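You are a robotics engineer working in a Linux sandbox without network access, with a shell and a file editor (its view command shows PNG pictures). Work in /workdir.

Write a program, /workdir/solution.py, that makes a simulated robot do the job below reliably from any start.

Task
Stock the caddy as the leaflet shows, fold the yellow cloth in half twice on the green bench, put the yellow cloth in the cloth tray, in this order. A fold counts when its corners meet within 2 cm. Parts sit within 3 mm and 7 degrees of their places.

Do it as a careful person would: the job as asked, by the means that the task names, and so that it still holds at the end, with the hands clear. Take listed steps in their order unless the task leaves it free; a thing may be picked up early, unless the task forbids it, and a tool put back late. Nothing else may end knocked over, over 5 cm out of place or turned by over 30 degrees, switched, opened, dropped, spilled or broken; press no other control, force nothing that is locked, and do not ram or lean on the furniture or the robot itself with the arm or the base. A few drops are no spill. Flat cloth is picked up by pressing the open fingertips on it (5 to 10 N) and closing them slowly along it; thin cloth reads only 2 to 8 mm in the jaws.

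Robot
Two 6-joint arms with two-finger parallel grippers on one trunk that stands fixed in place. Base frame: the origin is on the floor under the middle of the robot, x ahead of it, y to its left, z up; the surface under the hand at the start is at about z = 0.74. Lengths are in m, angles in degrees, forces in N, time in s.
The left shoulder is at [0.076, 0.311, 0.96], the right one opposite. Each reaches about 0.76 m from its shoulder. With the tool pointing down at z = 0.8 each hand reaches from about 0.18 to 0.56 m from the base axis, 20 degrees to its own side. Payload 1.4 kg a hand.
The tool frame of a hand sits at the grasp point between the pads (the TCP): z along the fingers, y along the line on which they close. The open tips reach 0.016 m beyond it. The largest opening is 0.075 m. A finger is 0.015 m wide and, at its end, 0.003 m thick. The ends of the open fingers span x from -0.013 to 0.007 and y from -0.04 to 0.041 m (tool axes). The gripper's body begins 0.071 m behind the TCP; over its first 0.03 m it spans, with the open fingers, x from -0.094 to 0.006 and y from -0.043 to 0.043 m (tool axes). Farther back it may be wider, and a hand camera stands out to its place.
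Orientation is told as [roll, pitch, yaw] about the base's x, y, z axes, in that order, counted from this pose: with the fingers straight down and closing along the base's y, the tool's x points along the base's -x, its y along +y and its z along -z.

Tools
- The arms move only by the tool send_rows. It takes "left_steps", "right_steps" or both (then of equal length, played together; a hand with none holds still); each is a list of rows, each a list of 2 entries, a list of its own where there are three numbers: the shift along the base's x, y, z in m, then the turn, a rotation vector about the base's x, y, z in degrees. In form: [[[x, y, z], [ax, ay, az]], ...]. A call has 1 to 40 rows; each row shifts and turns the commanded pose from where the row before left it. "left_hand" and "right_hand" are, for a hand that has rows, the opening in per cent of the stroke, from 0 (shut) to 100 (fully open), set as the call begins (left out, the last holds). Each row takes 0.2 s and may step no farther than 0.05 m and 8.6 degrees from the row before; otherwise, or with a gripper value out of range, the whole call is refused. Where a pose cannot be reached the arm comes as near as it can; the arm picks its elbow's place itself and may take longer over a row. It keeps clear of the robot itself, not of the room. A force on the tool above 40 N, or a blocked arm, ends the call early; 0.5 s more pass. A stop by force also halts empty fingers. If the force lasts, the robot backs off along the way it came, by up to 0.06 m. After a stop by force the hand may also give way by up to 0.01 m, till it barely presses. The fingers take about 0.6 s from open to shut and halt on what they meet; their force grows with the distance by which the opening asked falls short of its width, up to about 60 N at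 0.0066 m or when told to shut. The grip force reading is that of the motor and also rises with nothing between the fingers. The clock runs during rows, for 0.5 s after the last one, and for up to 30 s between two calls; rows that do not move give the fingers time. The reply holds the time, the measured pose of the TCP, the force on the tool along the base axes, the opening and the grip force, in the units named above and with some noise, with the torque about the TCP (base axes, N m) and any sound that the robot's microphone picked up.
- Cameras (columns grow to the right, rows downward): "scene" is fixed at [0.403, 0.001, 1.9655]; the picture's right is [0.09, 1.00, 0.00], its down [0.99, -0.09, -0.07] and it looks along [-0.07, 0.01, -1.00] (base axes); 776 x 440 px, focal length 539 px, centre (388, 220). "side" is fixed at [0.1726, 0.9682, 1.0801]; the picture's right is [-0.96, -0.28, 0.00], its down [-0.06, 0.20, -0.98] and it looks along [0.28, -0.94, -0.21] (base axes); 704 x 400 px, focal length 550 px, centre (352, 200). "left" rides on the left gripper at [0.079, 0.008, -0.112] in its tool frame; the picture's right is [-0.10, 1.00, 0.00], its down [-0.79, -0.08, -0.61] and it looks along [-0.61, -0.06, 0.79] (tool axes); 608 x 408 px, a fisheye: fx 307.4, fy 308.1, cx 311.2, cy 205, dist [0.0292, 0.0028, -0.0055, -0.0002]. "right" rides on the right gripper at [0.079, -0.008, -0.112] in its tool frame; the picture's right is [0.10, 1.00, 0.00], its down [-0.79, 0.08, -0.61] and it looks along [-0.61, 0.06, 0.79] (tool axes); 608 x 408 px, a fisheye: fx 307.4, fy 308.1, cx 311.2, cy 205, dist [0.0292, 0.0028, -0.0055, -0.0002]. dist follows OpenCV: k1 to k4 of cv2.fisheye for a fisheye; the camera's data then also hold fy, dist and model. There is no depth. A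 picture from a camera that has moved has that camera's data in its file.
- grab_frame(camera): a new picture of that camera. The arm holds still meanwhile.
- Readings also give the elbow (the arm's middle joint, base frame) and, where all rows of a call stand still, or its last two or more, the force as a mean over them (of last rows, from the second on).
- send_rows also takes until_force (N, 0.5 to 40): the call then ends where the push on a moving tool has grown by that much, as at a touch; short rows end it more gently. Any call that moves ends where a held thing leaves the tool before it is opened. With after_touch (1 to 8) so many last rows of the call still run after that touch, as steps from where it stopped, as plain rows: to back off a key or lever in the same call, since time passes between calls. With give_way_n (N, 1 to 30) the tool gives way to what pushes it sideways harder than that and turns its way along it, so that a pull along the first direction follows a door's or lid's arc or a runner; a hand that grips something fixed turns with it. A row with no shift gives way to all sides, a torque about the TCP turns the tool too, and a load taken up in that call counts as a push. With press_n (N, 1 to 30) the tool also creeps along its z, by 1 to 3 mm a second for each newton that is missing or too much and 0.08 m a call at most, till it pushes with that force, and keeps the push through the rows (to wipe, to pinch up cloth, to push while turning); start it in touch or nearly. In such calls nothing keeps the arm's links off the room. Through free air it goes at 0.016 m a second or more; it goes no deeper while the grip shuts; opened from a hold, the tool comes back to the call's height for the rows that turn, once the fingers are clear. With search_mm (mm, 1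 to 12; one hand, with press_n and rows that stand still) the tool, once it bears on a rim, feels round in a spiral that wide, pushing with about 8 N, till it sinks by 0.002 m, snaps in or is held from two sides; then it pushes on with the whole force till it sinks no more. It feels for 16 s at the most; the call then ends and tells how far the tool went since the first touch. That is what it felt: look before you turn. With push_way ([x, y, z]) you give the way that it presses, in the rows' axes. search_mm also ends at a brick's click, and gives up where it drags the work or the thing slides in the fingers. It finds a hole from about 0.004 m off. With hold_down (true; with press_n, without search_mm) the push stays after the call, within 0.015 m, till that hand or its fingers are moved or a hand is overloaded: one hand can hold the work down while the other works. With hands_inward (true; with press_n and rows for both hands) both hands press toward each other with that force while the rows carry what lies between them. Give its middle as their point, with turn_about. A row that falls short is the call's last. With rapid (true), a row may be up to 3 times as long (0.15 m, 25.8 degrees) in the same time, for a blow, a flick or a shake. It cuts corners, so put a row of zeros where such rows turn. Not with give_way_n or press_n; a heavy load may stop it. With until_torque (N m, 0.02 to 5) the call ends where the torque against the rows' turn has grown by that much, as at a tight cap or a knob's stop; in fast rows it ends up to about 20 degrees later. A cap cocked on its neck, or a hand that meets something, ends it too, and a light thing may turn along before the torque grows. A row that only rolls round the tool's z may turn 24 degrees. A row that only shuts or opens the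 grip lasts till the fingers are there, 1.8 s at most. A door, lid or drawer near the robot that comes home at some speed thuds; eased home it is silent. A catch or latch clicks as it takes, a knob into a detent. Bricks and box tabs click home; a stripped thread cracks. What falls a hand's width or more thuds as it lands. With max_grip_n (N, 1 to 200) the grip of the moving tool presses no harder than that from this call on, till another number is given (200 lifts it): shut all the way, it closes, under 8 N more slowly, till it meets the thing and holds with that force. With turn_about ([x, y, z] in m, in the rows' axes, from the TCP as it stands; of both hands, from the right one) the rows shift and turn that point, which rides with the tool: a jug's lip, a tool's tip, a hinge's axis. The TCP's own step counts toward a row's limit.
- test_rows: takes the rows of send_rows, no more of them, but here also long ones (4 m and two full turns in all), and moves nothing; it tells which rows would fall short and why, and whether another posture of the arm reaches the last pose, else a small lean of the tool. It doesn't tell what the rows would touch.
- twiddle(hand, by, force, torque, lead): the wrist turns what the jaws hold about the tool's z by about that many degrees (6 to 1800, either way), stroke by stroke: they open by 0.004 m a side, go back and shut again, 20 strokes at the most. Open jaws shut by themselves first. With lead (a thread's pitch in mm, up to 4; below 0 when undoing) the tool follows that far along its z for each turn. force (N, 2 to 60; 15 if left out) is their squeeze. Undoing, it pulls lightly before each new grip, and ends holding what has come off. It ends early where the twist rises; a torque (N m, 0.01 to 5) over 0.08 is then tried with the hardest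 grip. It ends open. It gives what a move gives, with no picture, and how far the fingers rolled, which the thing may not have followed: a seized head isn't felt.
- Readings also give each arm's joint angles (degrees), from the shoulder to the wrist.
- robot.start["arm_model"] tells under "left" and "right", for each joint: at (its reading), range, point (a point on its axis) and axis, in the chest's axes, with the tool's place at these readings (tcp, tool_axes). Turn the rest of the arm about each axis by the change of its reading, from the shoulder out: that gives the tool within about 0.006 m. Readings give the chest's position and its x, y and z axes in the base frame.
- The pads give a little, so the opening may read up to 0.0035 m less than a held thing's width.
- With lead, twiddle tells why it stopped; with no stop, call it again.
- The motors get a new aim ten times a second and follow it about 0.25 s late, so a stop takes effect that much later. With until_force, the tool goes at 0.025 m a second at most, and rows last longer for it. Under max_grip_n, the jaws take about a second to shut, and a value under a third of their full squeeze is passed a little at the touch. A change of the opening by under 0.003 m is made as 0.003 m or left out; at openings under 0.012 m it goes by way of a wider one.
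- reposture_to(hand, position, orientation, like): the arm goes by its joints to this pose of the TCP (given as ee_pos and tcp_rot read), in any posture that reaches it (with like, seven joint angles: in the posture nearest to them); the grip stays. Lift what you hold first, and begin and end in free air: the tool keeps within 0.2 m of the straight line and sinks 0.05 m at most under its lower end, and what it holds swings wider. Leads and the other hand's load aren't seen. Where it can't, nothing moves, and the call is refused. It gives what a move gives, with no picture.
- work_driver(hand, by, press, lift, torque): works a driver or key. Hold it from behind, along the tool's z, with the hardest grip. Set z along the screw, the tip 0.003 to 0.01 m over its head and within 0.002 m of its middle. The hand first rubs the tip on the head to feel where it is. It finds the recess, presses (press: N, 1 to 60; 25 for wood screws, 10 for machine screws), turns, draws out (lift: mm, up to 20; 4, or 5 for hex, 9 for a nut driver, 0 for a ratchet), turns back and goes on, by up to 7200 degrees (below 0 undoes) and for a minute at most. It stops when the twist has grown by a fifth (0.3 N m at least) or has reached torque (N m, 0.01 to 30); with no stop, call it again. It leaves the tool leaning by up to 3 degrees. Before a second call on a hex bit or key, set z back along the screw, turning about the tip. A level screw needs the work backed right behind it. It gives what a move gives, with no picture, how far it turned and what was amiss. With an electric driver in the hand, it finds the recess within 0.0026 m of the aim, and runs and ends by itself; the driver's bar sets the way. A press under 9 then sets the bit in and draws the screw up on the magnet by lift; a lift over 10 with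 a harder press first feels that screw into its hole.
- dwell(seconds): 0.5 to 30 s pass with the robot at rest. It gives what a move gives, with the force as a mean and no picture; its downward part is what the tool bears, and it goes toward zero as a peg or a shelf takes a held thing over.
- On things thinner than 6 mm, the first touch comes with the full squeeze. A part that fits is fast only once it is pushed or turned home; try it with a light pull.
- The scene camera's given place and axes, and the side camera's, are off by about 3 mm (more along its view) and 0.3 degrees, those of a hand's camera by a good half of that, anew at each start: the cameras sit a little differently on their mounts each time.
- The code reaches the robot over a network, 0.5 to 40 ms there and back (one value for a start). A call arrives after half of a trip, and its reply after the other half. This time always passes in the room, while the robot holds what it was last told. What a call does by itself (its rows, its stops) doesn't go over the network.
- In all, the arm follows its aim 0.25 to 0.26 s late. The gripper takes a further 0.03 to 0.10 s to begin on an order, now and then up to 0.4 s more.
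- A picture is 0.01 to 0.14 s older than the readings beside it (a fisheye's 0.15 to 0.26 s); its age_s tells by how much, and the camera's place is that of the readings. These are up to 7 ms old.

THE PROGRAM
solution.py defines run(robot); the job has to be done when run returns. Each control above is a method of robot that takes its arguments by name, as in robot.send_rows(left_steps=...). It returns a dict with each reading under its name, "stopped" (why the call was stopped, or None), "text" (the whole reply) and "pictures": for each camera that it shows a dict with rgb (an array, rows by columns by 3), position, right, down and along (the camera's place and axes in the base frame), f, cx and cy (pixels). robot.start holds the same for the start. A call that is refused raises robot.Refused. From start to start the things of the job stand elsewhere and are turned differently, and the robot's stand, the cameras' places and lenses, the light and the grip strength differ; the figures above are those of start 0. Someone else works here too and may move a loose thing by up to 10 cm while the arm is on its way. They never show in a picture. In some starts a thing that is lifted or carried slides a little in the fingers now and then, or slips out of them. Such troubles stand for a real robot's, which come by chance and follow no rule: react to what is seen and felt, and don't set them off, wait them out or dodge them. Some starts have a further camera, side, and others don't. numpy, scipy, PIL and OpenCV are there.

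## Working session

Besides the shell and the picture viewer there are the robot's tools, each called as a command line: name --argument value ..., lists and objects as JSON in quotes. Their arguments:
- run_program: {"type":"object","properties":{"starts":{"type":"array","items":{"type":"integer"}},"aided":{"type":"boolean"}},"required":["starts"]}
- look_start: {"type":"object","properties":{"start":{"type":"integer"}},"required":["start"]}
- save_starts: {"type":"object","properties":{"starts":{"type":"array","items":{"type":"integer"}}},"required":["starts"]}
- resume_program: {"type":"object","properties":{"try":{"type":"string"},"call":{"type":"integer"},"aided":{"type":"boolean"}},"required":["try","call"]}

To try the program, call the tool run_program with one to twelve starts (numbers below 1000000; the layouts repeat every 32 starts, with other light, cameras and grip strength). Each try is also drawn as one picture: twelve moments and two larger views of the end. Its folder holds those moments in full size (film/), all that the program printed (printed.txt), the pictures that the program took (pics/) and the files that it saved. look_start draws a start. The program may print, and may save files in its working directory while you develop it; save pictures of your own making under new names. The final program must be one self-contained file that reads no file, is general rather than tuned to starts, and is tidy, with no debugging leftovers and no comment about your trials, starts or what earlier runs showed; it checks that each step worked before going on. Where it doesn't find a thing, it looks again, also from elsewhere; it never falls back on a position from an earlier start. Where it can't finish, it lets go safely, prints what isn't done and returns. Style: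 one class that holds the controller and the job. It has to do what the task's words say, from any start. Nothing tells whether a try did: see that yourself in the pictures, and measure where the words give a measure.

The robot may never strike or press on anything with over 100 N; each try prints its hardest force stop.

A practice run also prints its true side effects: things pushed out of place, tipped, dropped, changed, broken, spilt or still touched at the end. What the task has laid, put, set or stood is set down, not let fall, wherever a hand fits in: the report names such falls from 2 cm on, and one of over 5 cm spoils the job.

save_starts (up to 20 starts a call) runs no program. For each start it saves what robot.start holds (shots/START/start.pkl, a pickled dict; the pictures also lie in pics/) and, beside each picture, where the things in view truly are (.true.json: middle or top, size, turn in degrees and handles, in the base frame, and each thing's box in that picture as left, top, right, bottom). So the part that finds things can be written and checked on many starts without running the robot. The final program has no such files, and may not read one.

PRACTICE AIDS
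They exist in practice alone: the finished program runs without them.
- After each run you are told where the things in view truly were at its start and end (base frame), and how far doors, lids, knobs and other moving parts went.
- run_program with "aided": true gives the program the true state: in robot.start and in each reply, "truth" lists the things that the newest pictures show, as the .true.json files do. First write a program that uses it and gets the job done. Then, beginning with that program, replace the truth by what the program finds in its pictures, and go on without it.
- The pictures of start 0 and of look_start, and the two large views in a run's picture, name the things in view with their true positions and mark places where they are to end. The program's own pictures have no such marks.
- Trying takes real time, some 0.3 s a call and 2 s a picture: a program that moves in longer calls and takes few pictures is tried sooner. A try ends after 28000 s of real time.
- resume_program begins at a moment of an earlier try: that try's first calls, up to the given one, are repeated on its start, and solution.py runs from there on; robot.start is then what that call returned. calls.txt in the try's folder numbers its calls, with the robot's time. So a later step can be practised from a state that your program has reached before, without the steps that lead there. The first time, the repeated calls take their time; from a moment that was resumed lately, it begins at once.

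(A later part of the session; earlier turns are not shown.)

```bash
cd /workdir; cat src/c_core.py; cat src/build.sh
```

```text
# ---------------------------------------------------------------- the job

# The usual sizes and standard deviations of an arm's errors: joint offsets, play, sag for each m of lever,
# what wanders with the posture, and the twist of the camera on its mount.
ARM_ERRORS = np.array([[0, -1.55, 1.3, 0, 0, 0], [0.2, 0.1, 0.1, 0.1, 0.15, 0.2], [0, 3, -3.3, 5.5, 3, 0], [0] * 6, [0] * 6]) * DEG
ARM_DOUBT = np.array([[0.4 * DEG] * 6, [0.15 * DEG] * 5 + [0.4 * DEG], [0.01 * DEG] + [1.2 * DEG] * 2 + [3 * DEG] * 3,
                      [0.2 * DEG] * 6, [1.5 * MM] * 3 + [0.2 * DEG] * 3])
# The large offsets come in sets that turn the hand but hardly move its fingertips.
HAND_TURNS = np.array([[0, 2.0, -2.2, 2.8, 0, 0], [-0.7, 0, 0, 0, 1.7, 0], [-0.3, 0, 0, 0, 0, 2.5]]) * DEG
SCENE_DOUBT = np.array([3 * MM, 3 * MM, 6 * MM] + [0.3 * DEG] * 3)
HAND_WEIGHT_AT = np.array([-0.035, 0.0, -0.1])
TIP = np.array([0.006, 0.0, FINGER_TIP])
STILL = [[0.0] * 3] * 2

SOCKET_PLAY = 1.35 * MM
# Grasps as (the fingers' tilt against the item's axis in degrees, how far the TCP stays off that axis in mm).
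UPRIGHT_GRASPS = [(tilt, 0) for tilt in (10, 0, 16, 22, 28, 32, 36, 40, 44, 48, 54)]
LYING_GRASPS = [(tilt, back) for back in (2, 6, 10, 14) for tilt in (58, 64, -50, -56, 90, -90)]
# The way of an item's low edge into its socket, as (mm short of the wall, mm above the rim, share of the lean left).
ENTRY = ((4.5, 18, 1), (4.5, 6, 1), (4, -2, 1), (-3, -4.5, 1), (-4, -7, 0.85), (-3.5, -10, 0.4), (-1.5, -13, 0))

SHEET = 0.296
SIDE = {"left": 1, "right": -1}
WORK_PLACE = np.array([0.42, -0.04])
# By the number of folds made: how high the cloth's corners stand in mm, and where in its frame the hands press to slide it.
CORNER_HEIGHTS = ((2, 2, 2, 2), (10, 10, 4, 4), (14, 14, 9, 9))
PRESS_SPOTS = (((-0.1, 0.11, 0), (-0.1, -0.11, 0)), ((-0.105, 0.03, 0), (0.105, -0.025, 0)))
# The pinch for each fold, with pairs for the left and the right hand: how far in from the edge and at which tilts the
# fingers press, how hard, to which opening they draw the cloth up, to which height they then ease off, what the jaws
# read with all layers between them, and by how much the hands stretch the fold.
PINCHES = (Bag(inset=(0.014, 0.014), tilts=(15, 22, 30, 38), push=10, opening=0.046, drawn=(0.016, 0.016), eased=(0.005, 0.005),
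               gaps=(0.8 * MM, 9 * MM), stretch=0.008),
           Bag(inset=(0.015, 0.024), tilts=(35,), push=12, opening=0.046, drawn=(0.024, 0.025), eased=(0.012, 0.006),
               gaps=(2.45 * MM, 7 * MM), stretch=0.003))
GATHER_OPENING, GENTLE_GRIP = 0.06, 5
# The doubled cloth's ridge: how high the right hand lifts it; how high, how much farther in and how much deeper the left one takes it.
RIDGE = Bag(lift=0.028, clamp=0.012, inward=0.005, deeper=0.01)
HANGING, LYING = 0.16, 0.008
# Towing: from the folded corner to the cloth's middle and to the finger on top; the height of the tow; how far past
# the tray's middle and to the left it ends, as the cloth lags and swings.
TOW = Bag(arm=0.105, depth=0.034, height=0.05, past=0.011, left=0.007)
SCOOP_ROLL = 8 * DEG


class Job:
    """Moves the arms, keeps track of the things, and does the steps of the job.

    A step that goes wrong raises RuntimeError; the loop round it looks again and tries anew.
    """

    def __init__(self, robot):
        self.robot = robot
        sizes = {"scene": 6, **dict.fromkeys(HANDS, ARM_DOUBT.size), **dict.fromkeys(KINDS, 6), "cloth": 12}
        ends = np.cumsum(list(sizes.values()))
        self.slot = {name: slice(end - size, end) for (name, size), end in zip(sizes.items(), ends)}
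        self.errors = np.zeros(ends[-1])
        self.doubt = np.diag(np.r_[SCENE_DOUBT, ARM_DOUBT.ravel(), ARM_DOUBT.ravel(), np.zeros(6 * len(KINDS) + 12)] ** 2)
        pictures = robot.start["pictures"]
        self.scene_pose = camera_pose(pictures["scene"])
        self.tone = dict.fromkeys(("scene", *HANDS), np.array([-0.2, -0.18, 4.6], np.float32))
        self.arms, self.things, self.leaflet, self.view, self.overview = {}, {}, None, None, None
        self.setbacks, self.bad_grasps = dict.fromkeys(ITEMS, 0), []
        self.cloth, self.cloth_yaw, self.folds, self.bad_pinches, self.ground = None, 0.0, 0, 0, TABLE
        for hand in HANDS:
            tool = read_tool(robot.start, hand)
            q = inverse(hand, tool)
            self.arms[hand] = Bag(q=q, aim=tool, way=np.zeros(6), slack=np.zeros(6), opening=STROKE,
                                  mount=inv(tool) @ camera_pose(pictures[hand]))
            self.errors[self.slot[hand]] = ARM_ERRORS.ravel()
            self.doubt[self.slot[hand], self.slot[hand]][:6, :6] += HAND_TURNS.T @ HAND_TURNS
            self.note_joints(hand, q)

    # ---- where things are

    def link_error(self, hand, errors, slack, lever):
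        offset, play, sag, wander, _ = errors[self.slot[hand]].reshape(5, 6)
        return offset - play * slack + sag * lever + wander

    def joints(self, hand, errors=None):
        """The true joint angles of an arm."""
        arm = self.arms[hand]
        return arm.q + self.link_error(hand, self.errors if errors is None else errors, arm.slack, arm.lever)

    def frame(self, name, errors=None):
        """The true pose of a hand's tool or of a thing; None is the base."""
        errors = self.errors if errors is None else errors
        if name is None:
            return np.eye(4)
        if name in HANDS:
            return forward(name, self.joints(name, errors))
        thing = self.things[name]
        return self.frame(thing.parent, errors) @ thing.local @ nudge(errors[self.slot[name]])

    def eye(self, camera, errors=None):
        errors = self.errors if errors is None else errors
        mounted = self.scene_pose if camera == "scene" else self.frame(camera, errors) @ self.arms[camera].mount
        return mounted @ nudge(errors[self.slot[camera]][-6:])

    def sensitivity(self, function, *names):
        """How the pose that function makes of the errors twists with each one that bears on the names."""
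        columns, names = set(), list(names)
        for name in filter(None, names):
            columns.update(range(len(self.errors))[self.slot[name]])
            names += [self.things[name].parent] if name in self.things else []
        now, matrix = function(self.errors), np.zeros((6, len(self.errors)))
        for column in columns:
            step = inv(now) @ function(self.errors + 1e-6 * (np.arange(len(self.errors)) == column))
            matrix[:, column] = step[[0, 1, 2, 2, 0, 1], [3, 3, 3, 1, 2, 0]] / 1e-6
        return matrix

    def enter(self, name, parent, frame, doubt):
        """Starts afresh on a thing that is at about this pose."""
        slot = self.slot[name]
        self.things[name] = Bag(parent=parent, local=inv(self.frame(parent)) @ frame, squash=np.eye(4))
        self.errors[slot] = self.doubt[slot] = self.doubt[:, slot] = 0
        self.doubt[slot, slot] = doubt

    def loosen(self, name, doubt):
        self.doubt[self.slot[name], self.slot[name]] += doubt

    def bodies(self, *but):
        return [(KINDS[name], self.frame(name)) for name in self.things if name not in but]

    def children(self, parent):
        return [name for name, thing in self.things.items() if thing.parent == parent]

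    # ---- looking

    def fit(self, name, frame, extra):
        """Fits a thing to the newest picture, starting from a pose that is in further doubt by extra."""
        def relative(errors):
            return inv(self.eye(view.camera, errors)) @ self.frame(name, errors)

        kind, view, thing = KINDS[name], self.view, self.things[name]
        thing.local, self.errors[self.slot[name]] = thing.local @ nudge(self.errors[self.slot[name]]), 0
        view.pose = self.eye(view.camera)
        sight = apply(inv(frame), view.pose[:3, 3]) - kind.middle
        if norm(project(view, apply(frame, kind.middle)) - view.centre) > 420 or view.camera in HANDS and norm(sight) > 0.42:
            return None
        matrix = self.sensitivity(relative, view.camera, name)
        blur = 0.3 * norm(sight) / view.focal[0]
        flaw = np.diag([blur ** 2] * 3 + [(blur / kind.reach) ** 2] * 3)
        flaw[:3, :3] += np.outer(sight, sight) * (2 * blur / kind.reach + 0.06 * (thing.parent == "left")) ** 2
        prior = matrix @ self.doubt @ matrix.T + extra + flaw
        fit = register(view, kind, frame @ thing.squash, prior, self.bodies(name))
        return fit and Bag(**vars(fit), start=frame, extra=extra, matrix=matrix, prior=prior, flaw=flaw, relative=relative)

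    def accept(self, name, fit):
        """Learns from a fit if it convinces."""
        thing = self.things[name]
        if not convincing(fit, 0.2 if thing.parent == "left" else 0.33) or fit.surprise > 6:
            self.view.missed |= {name} if fit and fit.share > 0.3 else set()
            return
        thing.local = inv(self.frame(thing.parent)) @ fit.start
        self.loosen(name, fit.extra)
        gain, found = self.doubt @ fit.matrix.T @ inv(fit.prior), fit.relative(self.errors) @ nudge(fit.twist)
        self.errors += gain @ fit.twist
        self.errors += gain @ (difference(fit.relative(self.errors), found) - fit.flaw @ inv(fit.prior) @ fit.twist)
        self.doubt -= gain @ (fit.prior - fit.covariance) @ gain.T
        self.doubt = (self.doubt + self.doubt.T) / 2
        self.view.seen[name], self.view.pose = fit, self.eye(self.view.camera)

    def learn(self, miss, noise, *names):
        """Learns that a length, which miss makes of the errors, is about zero. False if that cannot be."""
        slope = self.sensitivity(lambda errors: pose((miss(errors), 0, 0)), *names)[0]
        spread = slope @ self.doubt @ slope + noise ** 2
        if miss(self.errors) ** 2 > 16 * spread:
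            return False
        gain = self.doubt @ slope / spread
        self.errors -= gain * miss(self.errors)
        self.doubt -= np.outer(gain, gain) * spread
        return True

    def take_picture(self, camera):
        """Takes a picture. One from a hand is older than its readings, so it is taken anew while the arm still sways."""
        for _ in range(4):
            picture = self.robot.grab_frame(camera=camera)["pictures"][camera]
            if camera not in HANDS:
                break
            before, tool = forward(camera, self.arms[camera].q), camera_pose(picture) @ inv(self.arms[camera].mount)
            self.note_joints(camera, inverse(camera, tool))
            if norm((tool - before)[:3, 3]) < 1.5 * MM:
                break
            self.note_reply(self.robot.dwell(seconds=0.5))
        view = self.view = view_of(picture, self.tone[camera])
        self.tone[camera], view.pose, view.camera, view.seen, view.missed = view.tone, self.eye(camera), camera, {}, set()
        hulls = [self.leaflet] if camera == "scene" and self.leaflet is not None else []
        for hand, arm in self.arms.items():
            if hand == camera:
                view.shade = 0.8
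                own = hand_hulls(arm.gap)
                hulls += [apply(self.frame(hand), hull) for hull in own[:1] + own[len(HAND_BOXES):]]
            else:
                hulls += arm_hulls(hand, self.joints(hand), arm.gap)
        mask_out(view, hulls)

    def look(self, camera):
        """Takes a picture and measures the known things in it. Gives the names of those seen."""
        self.take_picture(camera)
        for name in KINDS:
            if name in self.children(camera):
                self.measure_held(name)
            elif name in self.things and self.things[name].parent != "left":
                self.measure(name)
        return set(self.view.seen)

    def measure(self, name):
        frame = self.frame(name)
        self.accept(name, self.fit(name, frame, resting_doubt(frame, 0.25 * MM, 0.1 * DEG, tipping=0)))

    def held(self, name):
        """The left tool's pose in the frame of an item."""
        return inv(self.frame(name)) @ self.frame("left")

    def sliding_doubt(self, name, slide, swing):
        """The covariance of the twist of a held item that may have slid down the pads and swung between them."""
        grasp, up = self.held(name), self.frame(name)[2, :3]
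        hinges = grasp[:3, 1] * swing, np.cross(grasp[:3, 1], UP) * swing * 0.1 * ITEMS[name].round
        twists = np.array([np.r_[slide * way, 0, 0, 0] for way in (up, 0.15 * np.cross(up, grasp[:3, 1]), 0.05 * grasp[:3, 1])]
                          + [np.r_[np.cross(grasp[:3, 3], hinge), hinge] for hinge in hinges])
        return twists.T @ twists

    def measure_held(self, name):
        """Measures the item in the left hand. It counts as slid or, after a touch, as swung only if that fits clearly better."""
        def merit(fit):
            return (fit.edges + fit.quality) / 2 if fit and fit.surprise < 6 else 0

        frame, tool, thing = self.frame(name), self.frame("left"), self.things[name]
        best = self.fit(name, frame, self.sliding_doubt(name, 0.1 * MM, 0.1 * DEG))
        bar = max(merit(best) + 0.08, 0.75 * thing.quality)
        if merit(best) < (thing.quality - 0.03 if thing.quality else 0.58):
            guesses = [(drop, 0, self.sliding_doubt(name, 4 * MM, 1.5 * DEG)) for drop in (0, 9, 18, 28, 40)]
            guesses += [(0, swing, self.sliding_doubt(name, MM, 6 * DEG)) for swing in (8, -8, 16, -16, 26, -26) if thing.touched]
            for drop, swing, doubt in guesses:
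                fit = self.fit(name, shifted(tool @ pose(rotation=rot_y(swing * DEG)) @ inv(tool) @ frame, -drop * MM * UP), doubt)
                if convincing(fit, 0.2) and merit(fit) - 0.002 * (drop + abs(swing)) > bar:
                    self.say("SLID", drop, swing, fit.twist * (1000, 1000, 1000, 57, 57, 57), "%.2f %.2f %.2f" % (thing.quality, merit(best), merit(fit)))
                    best, bar = fit, merit(fit) - 0.002 * (drop + abs(swing))
        self.accept(name, best)
        if name in self.view.seen:
            thing.quality = max(thing.quality, merit(best))

    def find(self, name, within=None, lying=False, better_than=0.0):
        """Searches the newest picture for a thing on the bench: everywhere, or within a distance of its last place."""
        step = (8 if name in ("caddy", "tray") else 5) * MM
        if within is not None:
            places = apply(self.frame(name), KINDS[name].middle)[:2] + lattice(*[np.arange(-within, within, step)] * 2)
        else:
            places = lattice(np.arange(0.18, 0.82, step), np.arange(-0.78 if name == "tray" else -0.2, 0.75, step))
        if self.leaflet is not None:
            foot = (self.leaflet[1] - self.leaflet[0])[:2]
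            along, behind = ((places - self.leaflet[:2, :2].mean(0)) @ rot_z(bearing(foot))[:2, :2]).T
            places = places[(behind < -0.01) | (abs(along) > norm(foot) / 2 + 0.02)]
        fit = detect(self.view, KINDS[name], places, self.bodies(name, *self.children(name)), lying)
        if fit is None or fit.quality < better_than:
            return False
        yaw = 0 if KINDS[name].round and not lying else 5 * DEG
        self.enter(name, None, fit.pose, resting_doubt(fit.pose, 10 * MM, yaw))
        self.measure(name)
        return True

    # ---- moving

    def note_joints(self, hand, q, turned_at=None):
        """Takes in a new reading of the motors; turned_at is where each one last set out in its present way."""
        arm, wander = self.arms[hand], self.slot[hand].start + 18 + np.arange(6)
        play = np.maximum(self.errors[self.slot[hand]][6:12], 0.1 * DEG)
        since, slack = turned_at or (arm.q, arm.slack)
        kept = np.exp(-norm(q - arm.q) / (30 * DEG))
        self.errors[wander] *= kept
        self.doubt[wander] *= kept
        self.doubt[:, wander] *= kept
        self.doubt[wander, wander] += (1 - kept ** 2) * ARM_DOUBT[3] ** 2 + (0.05 * DEG) ** 2
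        arm.q, arm.slack = q, np.clip(slack + (q - since) / play, -1, 1)
        arm.lever = -levers(hand, q, HAND_WEIGHT_AT)[:, 2]
        arm.gap = getattr(arm, "gap", STROKE)

    def note_reply(self, reply, turned_at=None):
        for hand, arm in self.arms.items():
            self.note_joints(hand, inverse(hand, read_tool(reply, hand)), (turned_at or {}).get(hand))
            arm.gap, arm.force = reply[hand + "_finger_gap"], np.array(reply[hand + "_ft_force"])

    def take_aim(self, hand):
        """Makes the commanded pose, which is unknown at first and after a stop, the present one."""
        arm = self.arms[hand]
        arm.aim = forward(hand, arm.q)
        angles = Rotation.from_matrix(arm.aim[:3, :3] @ FINGERS_DOWN).as_euler("xyz", degrees=True)
        try:
            self.note_reply(self.robot.reposture_to(hand=hand, position=arm.aim[:3, 3].tolist(), orientation=angles.tolist()))
        except self.robot.Refused:
            pass

    def send(self, rows, turned_at=None, fumbling=False, **options):
        """Plays rows, given for each hand. A call that ends early is a setback, unless fumbling fingers just lose touch."""
        for first in range(0, len(next(iter(rows.values()))), 40):
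            reply = self.robot.send_rows(**{hand + "_steps": steps[first:first + 40] for hand, steps in rows.items()},
                                         **options)
            short = np.array(re.findall(r"short by ([\d.]+) m and ([\d.]+) degrees", reply["text"]), float)
            if reply["stopped"] or "out of reach" in reply["text"]:
                self.note_reply(reply)
                for hand in rows:
                    self.take_aim(hand)
                if fumbling and "left the tool" in (reply["stopped"] or ""):
                    return
                if reply["stopped"] or not short.size or (short > (0.008, 6)).any():
                    raise RuntimeError(reply["stopped"] or "a pose is out of reach")
                return
        self.note_reply(reply, turned_at)

    def follow(self, paths, pace=0.04, push=None, pushing=False, settle=1, **options):
        """Moves the hands together through equally many true joint angles, by at most pace in a row, and eases them to rest.

        The commands lead the joints by their friction and play. push gives the force that each
        hand's fingertips are to bear on something at the end or, with pushing, all along.
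        """
        aims, turned_at = {}, {}
        for hand, path in paths.items():
            arm, before = self.arms[hand], self.joints(hand)
            since, slack, aims[hand] = arm.q.copy(), arm.slack.copy(), [arm.aim]
            for q in path:
                way = np.clip(arm.way + (q - before) / (0.08 * DEG), -1, 1)
                motors = q - self.link_error(hand, self.errors, way, -levers(hand, q, HAND_WEIGHT_AT)[:, 2])
                turning = (way * arm.way < 0) & (q is not path[0])
                since[turning], slack[turning] = (before - q + motors)[turning], arm.way[turning]
                arm.way, before = way, q
                lead = JOINT_LAG * way
                if push is not None and (pushing or q is path[-1]):
                    lead = lead + levers(hand, q, TIP) @ push[hand] / JOINT_STIFFNESS
                aims[hand].append(forward(hand, motors + lead))
            arm.aim, turned_at[hand] = aims[hand][-1], (since, slack)
        sweeps = np.max([abs(np.diff([inverse(hand, aim) for aim in aims[hand]], axis=0))[:, :4].max(1) for hand in paths], 0)
        rows = {hand: [] for hand in paths}
        for k, sweep in enumerate(sweeps):
            steps = {hand: row_between(aims[hand][k], aims[hand][k + 1]) for hand in paths}
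            joint_pace = min(5 * DEG + sweeps[k + 1:].sum() / 3, 10 * DEG)
            count = int(max(max(norm(shift) / pace, norm(spin) / 8, sweep / joint_pace) for shift, spin in steps.values())) + 1
            for hand, step in steps.items():
                rows[hand] += [(step / count).tolist()] * count
        self.send({hand: steps + [STILL] * settle for hand, steps in rows.items()}, turned_at, **options)

    def move(self, goals, **options):
        """Moves the hands straight to true poses."""
        count = int(max(norm(goal[:3, 3] - self.frame(hand)[:3, 3]) for hand, goal in goals.items()) / 0.03) + 1
        self.follow({hand: straight(hand, self.frame(hand), goal, count) for hand, goal in goals.items()}, **options)

    def grip(self, openings, force=200, rows=2, **options):
        for hand, opening in openings.items():
            self.arms[hand].opening = min(opening, STROKE)
        self.send({hand: [STILL] * rows for hand in openings}, max_grip_n=force, **options,
                  **{hand + "_hand": 100 * self.arms[hand].opening / STROKE for hand in openings})

    def obstacles(self, *but):
        """Points on everything that stands on the bench."""
        points = [apply(self.frame(name), KINDS[name].points) for name, thing in self.things.items()
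                  if name not in but and thing.parent not in HANDS]
        if self.leaflet is not None:
            points += [midpoints(low, high, 0.02) for low, high in
                       zip(np.linspace(*self.leaflet[:2], 22), np.linspace(*self.leaflet[2:], 22))]
        return np.concatenate(points + [np.zeros((1, 3))])

    def room(self, hand, tool, obstacles):
        """The clearance of a hand, and of what it carries, at a pose."""
        near = obstacles[norm(obstacles - tool[:3, 3], axis=1) < 0.22]
        gaps = [hand_distance(apply(inv(tool), near), self.arms[hand].gap).min(initial=1),
                apply(tool, hand_corners(self.arms[hand].gap))[:, 2].min() - TABLE]
        for name in self.children(hand):
            carried = tool @ inv(self.frame(hand)) @ self.frame(name)
            gaps += [distance(KINDS[name].shape, apply(inv(carried), near)).min(initial=1),
                     apply(carried, KINDS[name].points)[:, 2].min() - TABLE]
        return min(gaps)

    def way_to(self, hand, goal):
        """Joint angles up from here, across as low as is clear of the things, and down to the goal."""
        start, obstacles, best = self.frame(hand), self.obstacles(), None
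        for height in np.arange(min(start[2, 3], goal[2, 3]), 1.06, 0.02):
            ends = [shifted(end, max(height - end[2, 3], 0) * UP) for end in (start, goal)]
            first, last = (inverse(hand, end) for end in ends)
            across = np.linspace(first, last, int(abs(last - first).max() / (5 * DEG)) + 2)
            tools = [forward(hand, q) for q in across]
            spare = min(min(self.room(hand, tool, obstacles) - 0.022, body_margin(hand, tool) + 0.005) for tool in tools)
            if best is None or spare > best[0]:
                rise = straight(hand, start, ends[0]) if height > start[2, 3] else []
                descent = straight(hand, ends[1], goal) if height > goal[2, 3] else []
                best = spare, rise + list(across[1:]) + descent
            if spare > 0:
                break
        return best[1]

    def travel(self, goals):
        """Takes the hands to true poses over everything that stands in between."""
        paths = {hand: self.way_to(hand, goal) for hand, goal in goals.items()}
        count = max(len(path) for path in paths.values())
        self.follow({hand: path + [path[-1].copy() for _ in range(count - len(path))] for hand, path in paths.items()})

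    def park(self, *hands):
        """Draws the hands back beside the shoulders: out of the scene camera's way, yet clear of the wall on the right."""
        headings = {"left": 80 * DEG, "right": -52 * DEG}
        self.travel({hand: pose(SHOULDER[hand] + 0.23 * heading_vector(headings[hand]) + 0.02 * UP,
                                leaning(headings[hand], 10 * DEG)) for hand in hands})

    def peer(self, hand, place, side=0.0):
        """Looks at a place on the bench from above, with the fingers just beyond it and out of the way."""
        toward = place - SHOULDER[hand]
        tilt, short = (np.interp(norm(toward[:2]), (0.42, 0.62), span) for span in ((10 * DEG, 30 * DEG), (0.03, 0.12)))
        heading = bearing(toward) + side
        position = SHOULDER[hand] + np.clip(norm(toward[:2]) - short, 0.25, 0.55) * heading_vector(heading) - 0.04 * UP
        self.travel({hand: pose(position, leaning(heading, tilt))})
        return self.look(hand)
#!/bin/bash
cd /workdir/src; cat a_*.py b_*.py c_*.py d_*.py e_*.py f_*.py > ../dev/main.py
if [ $# = 0 ]; then grep -vE '^\s*self\.(say\(|cl\(|say_info)' ../dev/main.py | sed 's/ and not self.redo()//' > ../solution.py
else cat ../dev/main.py $(for f in "$@"; do echo ../dev/$f; done) > ../solution.py; fi
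```

```bash
cd /workdir/dev; cat xb.py; echo ------; cat xa.py; echo -----; cat v_.py; echo ----; cat x6.py; echo; echo ----; cat tab6.py; echo ----; cat pv4.py; cat ../src/f_main.py
```

```text
def pinch(s,goals):
    if not s.folds or 'W' not in P: return Job.pinch(s,goals)
    w,d,hl,hr,stage=P['W'];p=PINCHES[1];p.eased=(0.012,0.006 if stage else 0.012)
    RIDGE.inward=0;RIDGE.lift=0.008;RIDGE.deeper=P['deeper']*MM
    tips=lambda:np.array([apply(s.frame(h),TIP)[2]-TABLE for h in HANDS])
    tools=s.draw_up(goals)
    if stage:
        s.grip({'left':w*MM,'right':0},force=5,rows=5,fumbling=True);s.grip({'right':0},fumbling=True);s.cl('seed','left')
        up=shifted(tools['right'],0.014*UP)
        s.carry({'left':[shifted(tools['left'],4*MM*UP),tools['left'],tools['left']],'right':[up]*3},pace=0.008,push={'left':-p.push*UP,'right':0*UP},settle=2,fumbling=True)
        s.grip({'left':d*MM},force=5,rows=12,fumbling=True)
    else:
        s.grip(dict.fromkeys(HANDS,w*MM),rows=3,fumbling=True);s.cl('seed','left')
        s.press(tools,dict.fromkeys(HANDS,-p.push*UP))
        s.grip(dict.fromkeys(HANDS,d*MM),force=5,rows=12,fumbling=True)
    s.cl('grown','left');want=np.array([hl,hr])*MM
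    s.set_tips(want,fumbling=True);s.say('TIPS0',tips()*1000)
    s.note_reply(s.robot.dwell(seconds=0.6));s.say('TIPS1',tips()*1000)
    if (want-tips()).max()>2*MM: s.set_tips(np.maximum(want+0.6*(want-tips()),want),fumbling=True)
    s.say('TIPS',tips()*1000)
    s.cl('arch',*HANDS)
    s.grip(dict.fromkeys(['left'] if stage else HANDS,0),force=5,rows=5,fumbling=True);s.cl('soft');s.say('TIPS2',tips()*1000)
    s.grip(dict.fromkeys(HANDS,0),fumbling=True)
    s.say("PINCH", *["%s soft 0 firm %.1f %s" % (hand, s.arms[hand].gap * 1000, s.arms[hand].force) for hand in HANDS])
    s.cl('pinched',*HANDS);return True
Dbg.pinch=pinch
------
PICK=None

def sc(s):
    if not P.get('skip'):
        try: Job.stock_caddy(s)
        finally: sock(s)
    else:
        s.look_from_above()
        for side in (.45,0,-.45): s.peer('left',s.frame('caddy')[:3,3],side)
        s.peer('left',s.frame('air blower' if 'air blower' in s.things else 'caddy')[:3,3])
Dbg.stock_caddy=sc
def stow(s):
    if P.get('stop'): s.cl('FOLD2');raise KeyboardInterrupt
    Job.stow_cloth(s)
Dbg.stow_cloth=stow
def experiment(j):
    tt=[t for t in j.robot.start.get('truth') or [] if t['name']=='cloth tray' and 'top' in t];V=VARS[PICK(tt[0]['top']) if tt and PICK else int(round(abs(j.scene_pose[:3,3]).sum()*1e4))%len(VARS)];P.update(V);exec(V.get('do',''),globals());note('VAR',V);RES.append(V.get('name',''))
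    try: j.work()
    except KeyboardInterrupt: pass
    finally: _print(*RES,'t%.0f'%j.robot.time);note('RES',*RES)
-----
B=dict(skip=1,stop=1)
VARS=[dict(B,name='D',W=(60,34,17,14,0),deeper=-3),dict(B,name='E',W=(60,34,17,20,1),deeper=0)]
PICK=lambda t:int(t[0]>0.48)
----
P=dict(redo=0)
SHOW=False
def cl(j,tag,*cams):
    if cams:
        for c in (cams if tag in('pinched','undone','arch','seed','grown') else cams[:1] if SHOW else ()): j.robot.grab_frame(camera=c)
    t=j.robot.truth.get('yellow cloth')
    if t is None: return
    c=np.array(t['own_corners'])*1000
    ex=[]
    if tag in('touch','pinched','raised'):
        for h in HANDS if j.folds<2 else cams:
            tip=apply(j.frame(h),TIP)*1000;y=j.frame(h)[:3,1]
            ex+=[h[0],tip.round().astype(int).tolist(),'roll %.1f'%(y[2]/DEG),'d',((c-tip)@y).round().astype(int).tolist()]
    j.say('CLOTH',tag,c.round().astype(int).tolist(),*ex,'top',t.get('top_z'))
    r=lambda v:v.round().astype(int).tolist()
    ctr=np.array(t['centre'])*1000
    if tag=='survey' and j.folds==1:
        R=rot_z(bearing(ctr-c.mean(0)));note('F1',r((c[0]-c[3])@R),r((c[1]-c[2])@R))
    if tag in('FOLD2','TRAY','LAUNCH'): RES.append('%s %d'%(tag,max(norm(a-b) for a in c for b in c)))
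    if j.folds==2 or tag=='FOLD2':
        R=rot_z(bearing(ctr-c.mean(0))+np.pi/4)
        note('  S',tag,[r((x-c.mean(0))@R) for x in c],round(max(norm(a-b) for a in c for b in c)),'top',t.get('top_z'))
    return c
Dbg.cl=cl
def wrapm(name):
    f=getattr(Job,name)
    def g(s,*a,**k):
        t=time.time()
        try: r=f(s,*a,**k)
        except RuntimeError as e: s.say('<<',name,a[:1],'FAILED',e);raise
        if name=='route': s.say('== route',a[0],'tilt %.0f'%(np.arccos(-r.grasp[2,2])/DEG),None if r.seat is None else r.seat[:3,3]*1000,'%.1fs'%(time.time()-t))
        else: s.say('<<',name,a[:1],r,'gap %.1f'%(1000*s.arms['left'].gap))
        return r
    setattr(Dbg,name,g)
for n in ('route','pick','insert','set_down','regain','search_for','let_go','trace'): wrapm(n)
_ch=Dbg.check_hold
def ch(s,n):
    r=_ch(s,n);e=apply(inv(s.socket(n)),s.frame(n)[:3,3])*1000
    if norm(e)<60: s.say('     at',n,e,'tip %.1f'%(np.arccos(min(1,s.frame(n)[2,2]))/DEG),'F',s.arms['left'].force)
    return r
Dbg.check_hold=ch

VAR={};RES=[]
def redo(s):
    r=P['redo'] and s.folds==1
    if r: P['redo']-=1
    return r
Dbg.redo=redo
_ins=Dbg.insert
def ins(s,name):
    if P.get('drop')==name[:3]:
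        P['drop']=None;F=s.frame('left');s.move({'left':shifted(F,.01*UP)@pose(rotation=rot_y(-24*DEG))});s.grip({'left':STROKE},rows=4);s.move({'left':shifted(s.frame('left'),.04*UP)});raise RuntimeError('TEST drop')
    s.bias=np.array(P.pop('off')[1:]+(0,))*MM if P.get('off',[0])[0]==name[:3] else 0*UP
    try: return _ins(s,name)
    finally: s.bias=0*UP
Dbg.insert=ins;Dbg.bias=0*UP
Dbg.socket=lambda s,n:Job.socket(s,n)@pose(s.bias)
def sock(j):
    T=j.robot.truth;out=[]
    if 'caddy' not in T or 'caddy' not in j.things: return
    c=T['caddy'];y=bearing(j.frame('caddy')[:,0]);R=rot_z(y+wrap(c['yaw']*DEG-y,np.pi/2))
    for n,k in ITEMS.items():
        t=T.get(TN[n],{});d=(np.array(t.get('centre',t.get('top',[0]*3)))-c['centre'])@R*1000
        e=norm(d[:2]-k.socket);z=t.get('foot_top_z',[0])[0]*1000-750.5
        if e>3.5 or abs(z)>2.5 or t.get('tilt',0)>6: out.append('%s %.0f z%.0f t%s'%(n[:3],e,z,t.get('tilt')))
    RES.append('SOCK '+(' '.join(out) or 'ok'))
def sc(s):
    try:
        if P.get('skip'):
            s.look_from_above()
            for side in (.3,-.3): s.peer('left',s.frame('caddy')[:3,3],side)
        else: Job.stock_caddy(s)
    finally:
        if not P.get('skip'): sock(s)
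        if P.get('only'): note(traceback.format_exc());raise KeyboardInterrupt
Dbg.stock_caddy=sc
def print(*a,**k):
    note('PRINT',*a);x=' '.join(map(str,a))
    if not x.startswith('Done'): RES.append(x[:60].replace('Setback: ','!'))
def experiment_(j):
    k=min(VAR,key=lambda k:norm(j.scene_pose[:3,3]-k),default=None)
    V=VAR[k] if k is not None and norm(j.scene_pose[:3,3]-k)<1e-3 else {};P.update(V);note('VAR',V);ITEMS['air blower'].squeeze=P.get('sq',ITEMS['air blower'].squeeze)
    try: j.work()
    except KeyboardInterrupt: pass
    finally: _print(*RES,'t%.0f'%j.robot.time);note('RES',*RES)

----
import re,sys,glob,ast,numpy as np
from numpy.linalg import norm
for d in [d for r in sys.argv[1:] for d in sorted(glob.glob('/workdir/runs/%03d_*'%int(r)))]:
  A=open(d+'/log.txt').read().split('\n')
  k=[i for i,l in enumerate(A) if 'PLAN ' in l];e=next((i for i,l in enumerate(A) if 'CLOTH FOLD2' in l),len(A));f=next((i for i,l in enumerate(A) if l.startswith('F1')),0);k=[i for i in k if i>f]
  for a,b in zip(k,k[1:]+[e+1]):
    L=A[a:b];g=lambda p:[l for l in L if p in l]
    C=lambda t,i=0:np.array(ast.literal_eval(re.search(r'\[\[.*?\]\]',g('CLOTH '+t)[i]).group(0)),float)
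    if not g('CLOTH touch'): continue
    c0=C('touch');u=(c0[1]-c0[0]);u[2]=0;u/=norm(u);v=np.cross([0,0,1],u);R=np.c_[u,v];out=d.split('_start')[0][-3:]+':'+d.split('start')[1]
    name=re.search(r"'name': '([^']+)'",A[0]);out+=' %-4s'%(name.group(1) if name else '')
    out+=' L %3.0f %3.0f'%(norm(c0[3]-c0[2]),norm(c0[0]-c0[1]))
    for t in('tent','seed','grown','arch','soft','undone'):
        if not g('CLOTH '+t): continue
        m=(C(t)-c0)@R;out+=' %s %2.0f %2.0f (%2.0f %2.0f)'%(t[0],m[3,0],-m[2,0],m[0,0]-m[3,0],m[2,0]-m[1,0])
    out+=' g '+' '.join(re.findall(r'firm ([\d.]+)',g('PINCH left')[0]))
    if g('CLOTH lifted'): out+=' z %s'%(C('lifted')[[3,0,1,2],2]-740).astype(int)
    if g('CLOTH FOLD2'):
        c=C('FOLD2');m=(c-c[3])@R;out+=' F %3.0f,%3.0f %3.0f,%3.0f %3.0f,%3.0f'%(*m[0],*m[1],*m[2])+' =%d'%max(norm(a-b) for a in c for b in c)
    print(out)
----
# python pv4.py hand tag "run:start ..." [box] : zoomed pictures at a stage of fold 2
from ov import *
import re
ims=[];hand,tags=sys.argv[1],sys.argv[2].split();x0,y0,x1,y1=eval(sys.argv[4]) if len(sys.argv)>4 else (264,105,364,195)
cols=int(sys.argv[5]) if len(sys.argv)>5 else 3;k_=1280/cols/(x1-x0)
for run in sys.argv[3].split():
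    a,b=run.split(':');a=int(a);T=open('/workdir/runs/%03d_start%s/log.txt'%(a,b)).read();T2=T[:T.index('CLOTH FOLD2')] if 'CLOTH FOLD2' in T else T;log=load(run)
    res=re.search(r'S FOLD2.*\] (\d+) top',T)
    for tag in tags:
      n1=int(re.findall(r'\[(\d+) \d+\] CLOTH '+tag,T2)[-1]);n=0
      for k,kw,r in log:
        if k not in('state','start'): n+=1
        if k=='grab_frame' and n in(n1-1,n1) and kw['camera']==hand:
            im=cv2.resize(r['pictures'][hand]['rgb'][y0:y1,x0:x1],None,fx=k_,fy=k_,interpolation=cv2.INTER_CUBIC);im=np.ascontiguousarray((255*(im/255.)**.55).astype(np.uint8))
            cv2.putText(im,'%s %s =%s'%(run,tag,res and res.group(1)),(3,14),0,.5,(255,0,0),1);ims.append(im)
geo.save(geo.grid(ims,cols),'a')

    # ---- the whole job

    def hands_off(self):
        """Opens both hands from the cloth and lifts them. An item in the left hand stays there."""
        for hand, arm in self.arms.items():
            if not self.children(hand):
                self.grip({hand: max(arm.gap, 0.03)}, rows=3)
            if self.frame(hand)[2, 3] < TABLE + 0.12:
                self.rise([hand])

    def attempt(self, step, *arguments):
        """Does a step. If it goes wrong, frees the hands and gives what the trouble was."""
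        try:
            step(*arguments)
        except (RuntimeError, self.robot.Refused) as trouble:
            print(f"Setback: {trouble}.")
            with contextlib.suppress(RuntimeError, self.robot.Refused):
                self.hands_off()
            return trouble

    def work(self):
        for hand in HANDS:
            self.take_aim(hand)
        for title, step in (("stock the caddy", self.stock_caddy), ("fold the cloth in half twice", self.fold_cloth),
                            ("put the cloth in its tray", self.stow_cloth)):
            trouble = self.attempt(step)
            print(f"Not done: {title}; {trouble}." if trouble else f"Done: {title}.")
        self.attempt(self.park, *HANDS)


def run(robot):
    Job(robot).work()
```

```bash
cd /workdir/dev; OMP_NUM_THREADS=1 timeout 100 python tab6.py 053 | cut -c1-260
```

```text
053:866 D    L 296 297 t 11 13 ( 0  0) s  6 10 ( 1  1) g 21 25 (-2  0) a 18 25 (-2  0) s 22 34 ( 1 -0) g 3.4 3.3 z [30 25 25 34] F   8, -3  10, -7   2, -5 =12
053:867 E    L 293 293 t 13 12 (-0 -1) s  2 11 (-0  0) g 19 29 (-1  0) a 12 30 (-1  0) s 25 34 ( 1  1) g 2.9 2.6 z [31 24 24 34] F   8, -5  10, -5   2, -1 =12
053:871 D    L 298 297 t 11 10 ( 0 -1) s  5 12 ( 0 -1) g 14 29 ( 0 -2) a 12 30 ( 0  0) s 22 32 ( 0 -2) g 3.0 2.9 z [35 34  9 33] F   4,  5  34,-27  10, -7 =43
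053:893 E    L 298 300 t 13 11 ( 0  0) s  8 13 ( 0  0) g 24 30 ( 0  1) a 23 34 (-1  0) s 25 40 (-1  3) g 3.7 4.2 z [29 24 27 39] F   8, -2  10, -1   1,  4 =10
053:898 D    L 296 298 t 13 13 ( 2  1) s  6  2 ( 1  1) g 17 17 ( 1  1) a 15 19 ( 1  1) s 25 27 ( 2  1) g 3.6 2.4 z [23 19 21 30] F   7, -1   9,  6   2, 10 =13
053:899 E    L 296 299 t 12 10 (-0  0) s 11 12 (-0  0) g 28 29 ( 0  1) a 22 28 ( 1  0) s 24 34 (-0  0) g 3.1 2.7 z [29 22 20 30] F  10, -3  15, -3   9, -0 =16
053:903 D    L 298 300 t 13 13 ( 1  0) s  3 12 ( 2  0) g 11 28 ( 1  1) a 10 29 ( 1  1) s 19 31 (-1  1) g 2.8 2.8 z [28 27  4 31] F   4,  2  31,-23   5,  7 =38
053:925 E    L 294 295 t 11 13 (-0  1) s -4 10 (-2 -0) g  8 27 (-2 -0) a  4 27 (-2 -1) s  5 26 (-2 -1) g 2.5 2.9 z [24 10 11 39] F  96, 32 101, 45  73, 64 =110
053:930 D    L 298 298 t 14 14 ( 1  0) s 10 13 ( 1 -1) g 21 27 ( 1  1) a 19 29 ( 1  1) s 26 31 (-4  0) g 3.2 3.2 z [27  8 32 38] F  22,-18   3,  3  -1,  6 =32
053:931 E    L 297 299 t 12 17 ( 1 -0) s  4 13 ( 1 -0) g 19 30 ( 0 -0) a 16 30 ( 1 -0) s 16 31 ( 0 -0) g 2.7 2.5 z [22 17 15 27] F  11, -1  16, -7   9, -1 =17
053:935 D    L 298 298 t 12 14 (-1  1) s  7 14 ( 0 -0) g 20 26 (-1  1) a 18 27 (-1  1) s 21 29 (-1  2) g 2.0 3.1 z [32 30  7 32] F   6,  2  29,-43   5,  0 =52
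053:957 E    L 299 299 t 14 13 ( 0  0) s  9 11 ( 0  0) g 22 29 ( 0 -1) a 19 29 ( 0 -1) s 22 39 (-1 -7) g 2.8 2.8 z [31 29  8 35] F   6, -0  30,-21   8, -3 =37
```

```bash
cd /workdir/dev; OMP_NUM_THREADS=1 timeout 200 python pv4.py left "arch" "53:866 53:867 53:893 53:898 53:899 53:931 53:871 53:903 53:930 53:935 53:957 53:925" "(204,60,424,220)" 4
```

```text
(no output)
```

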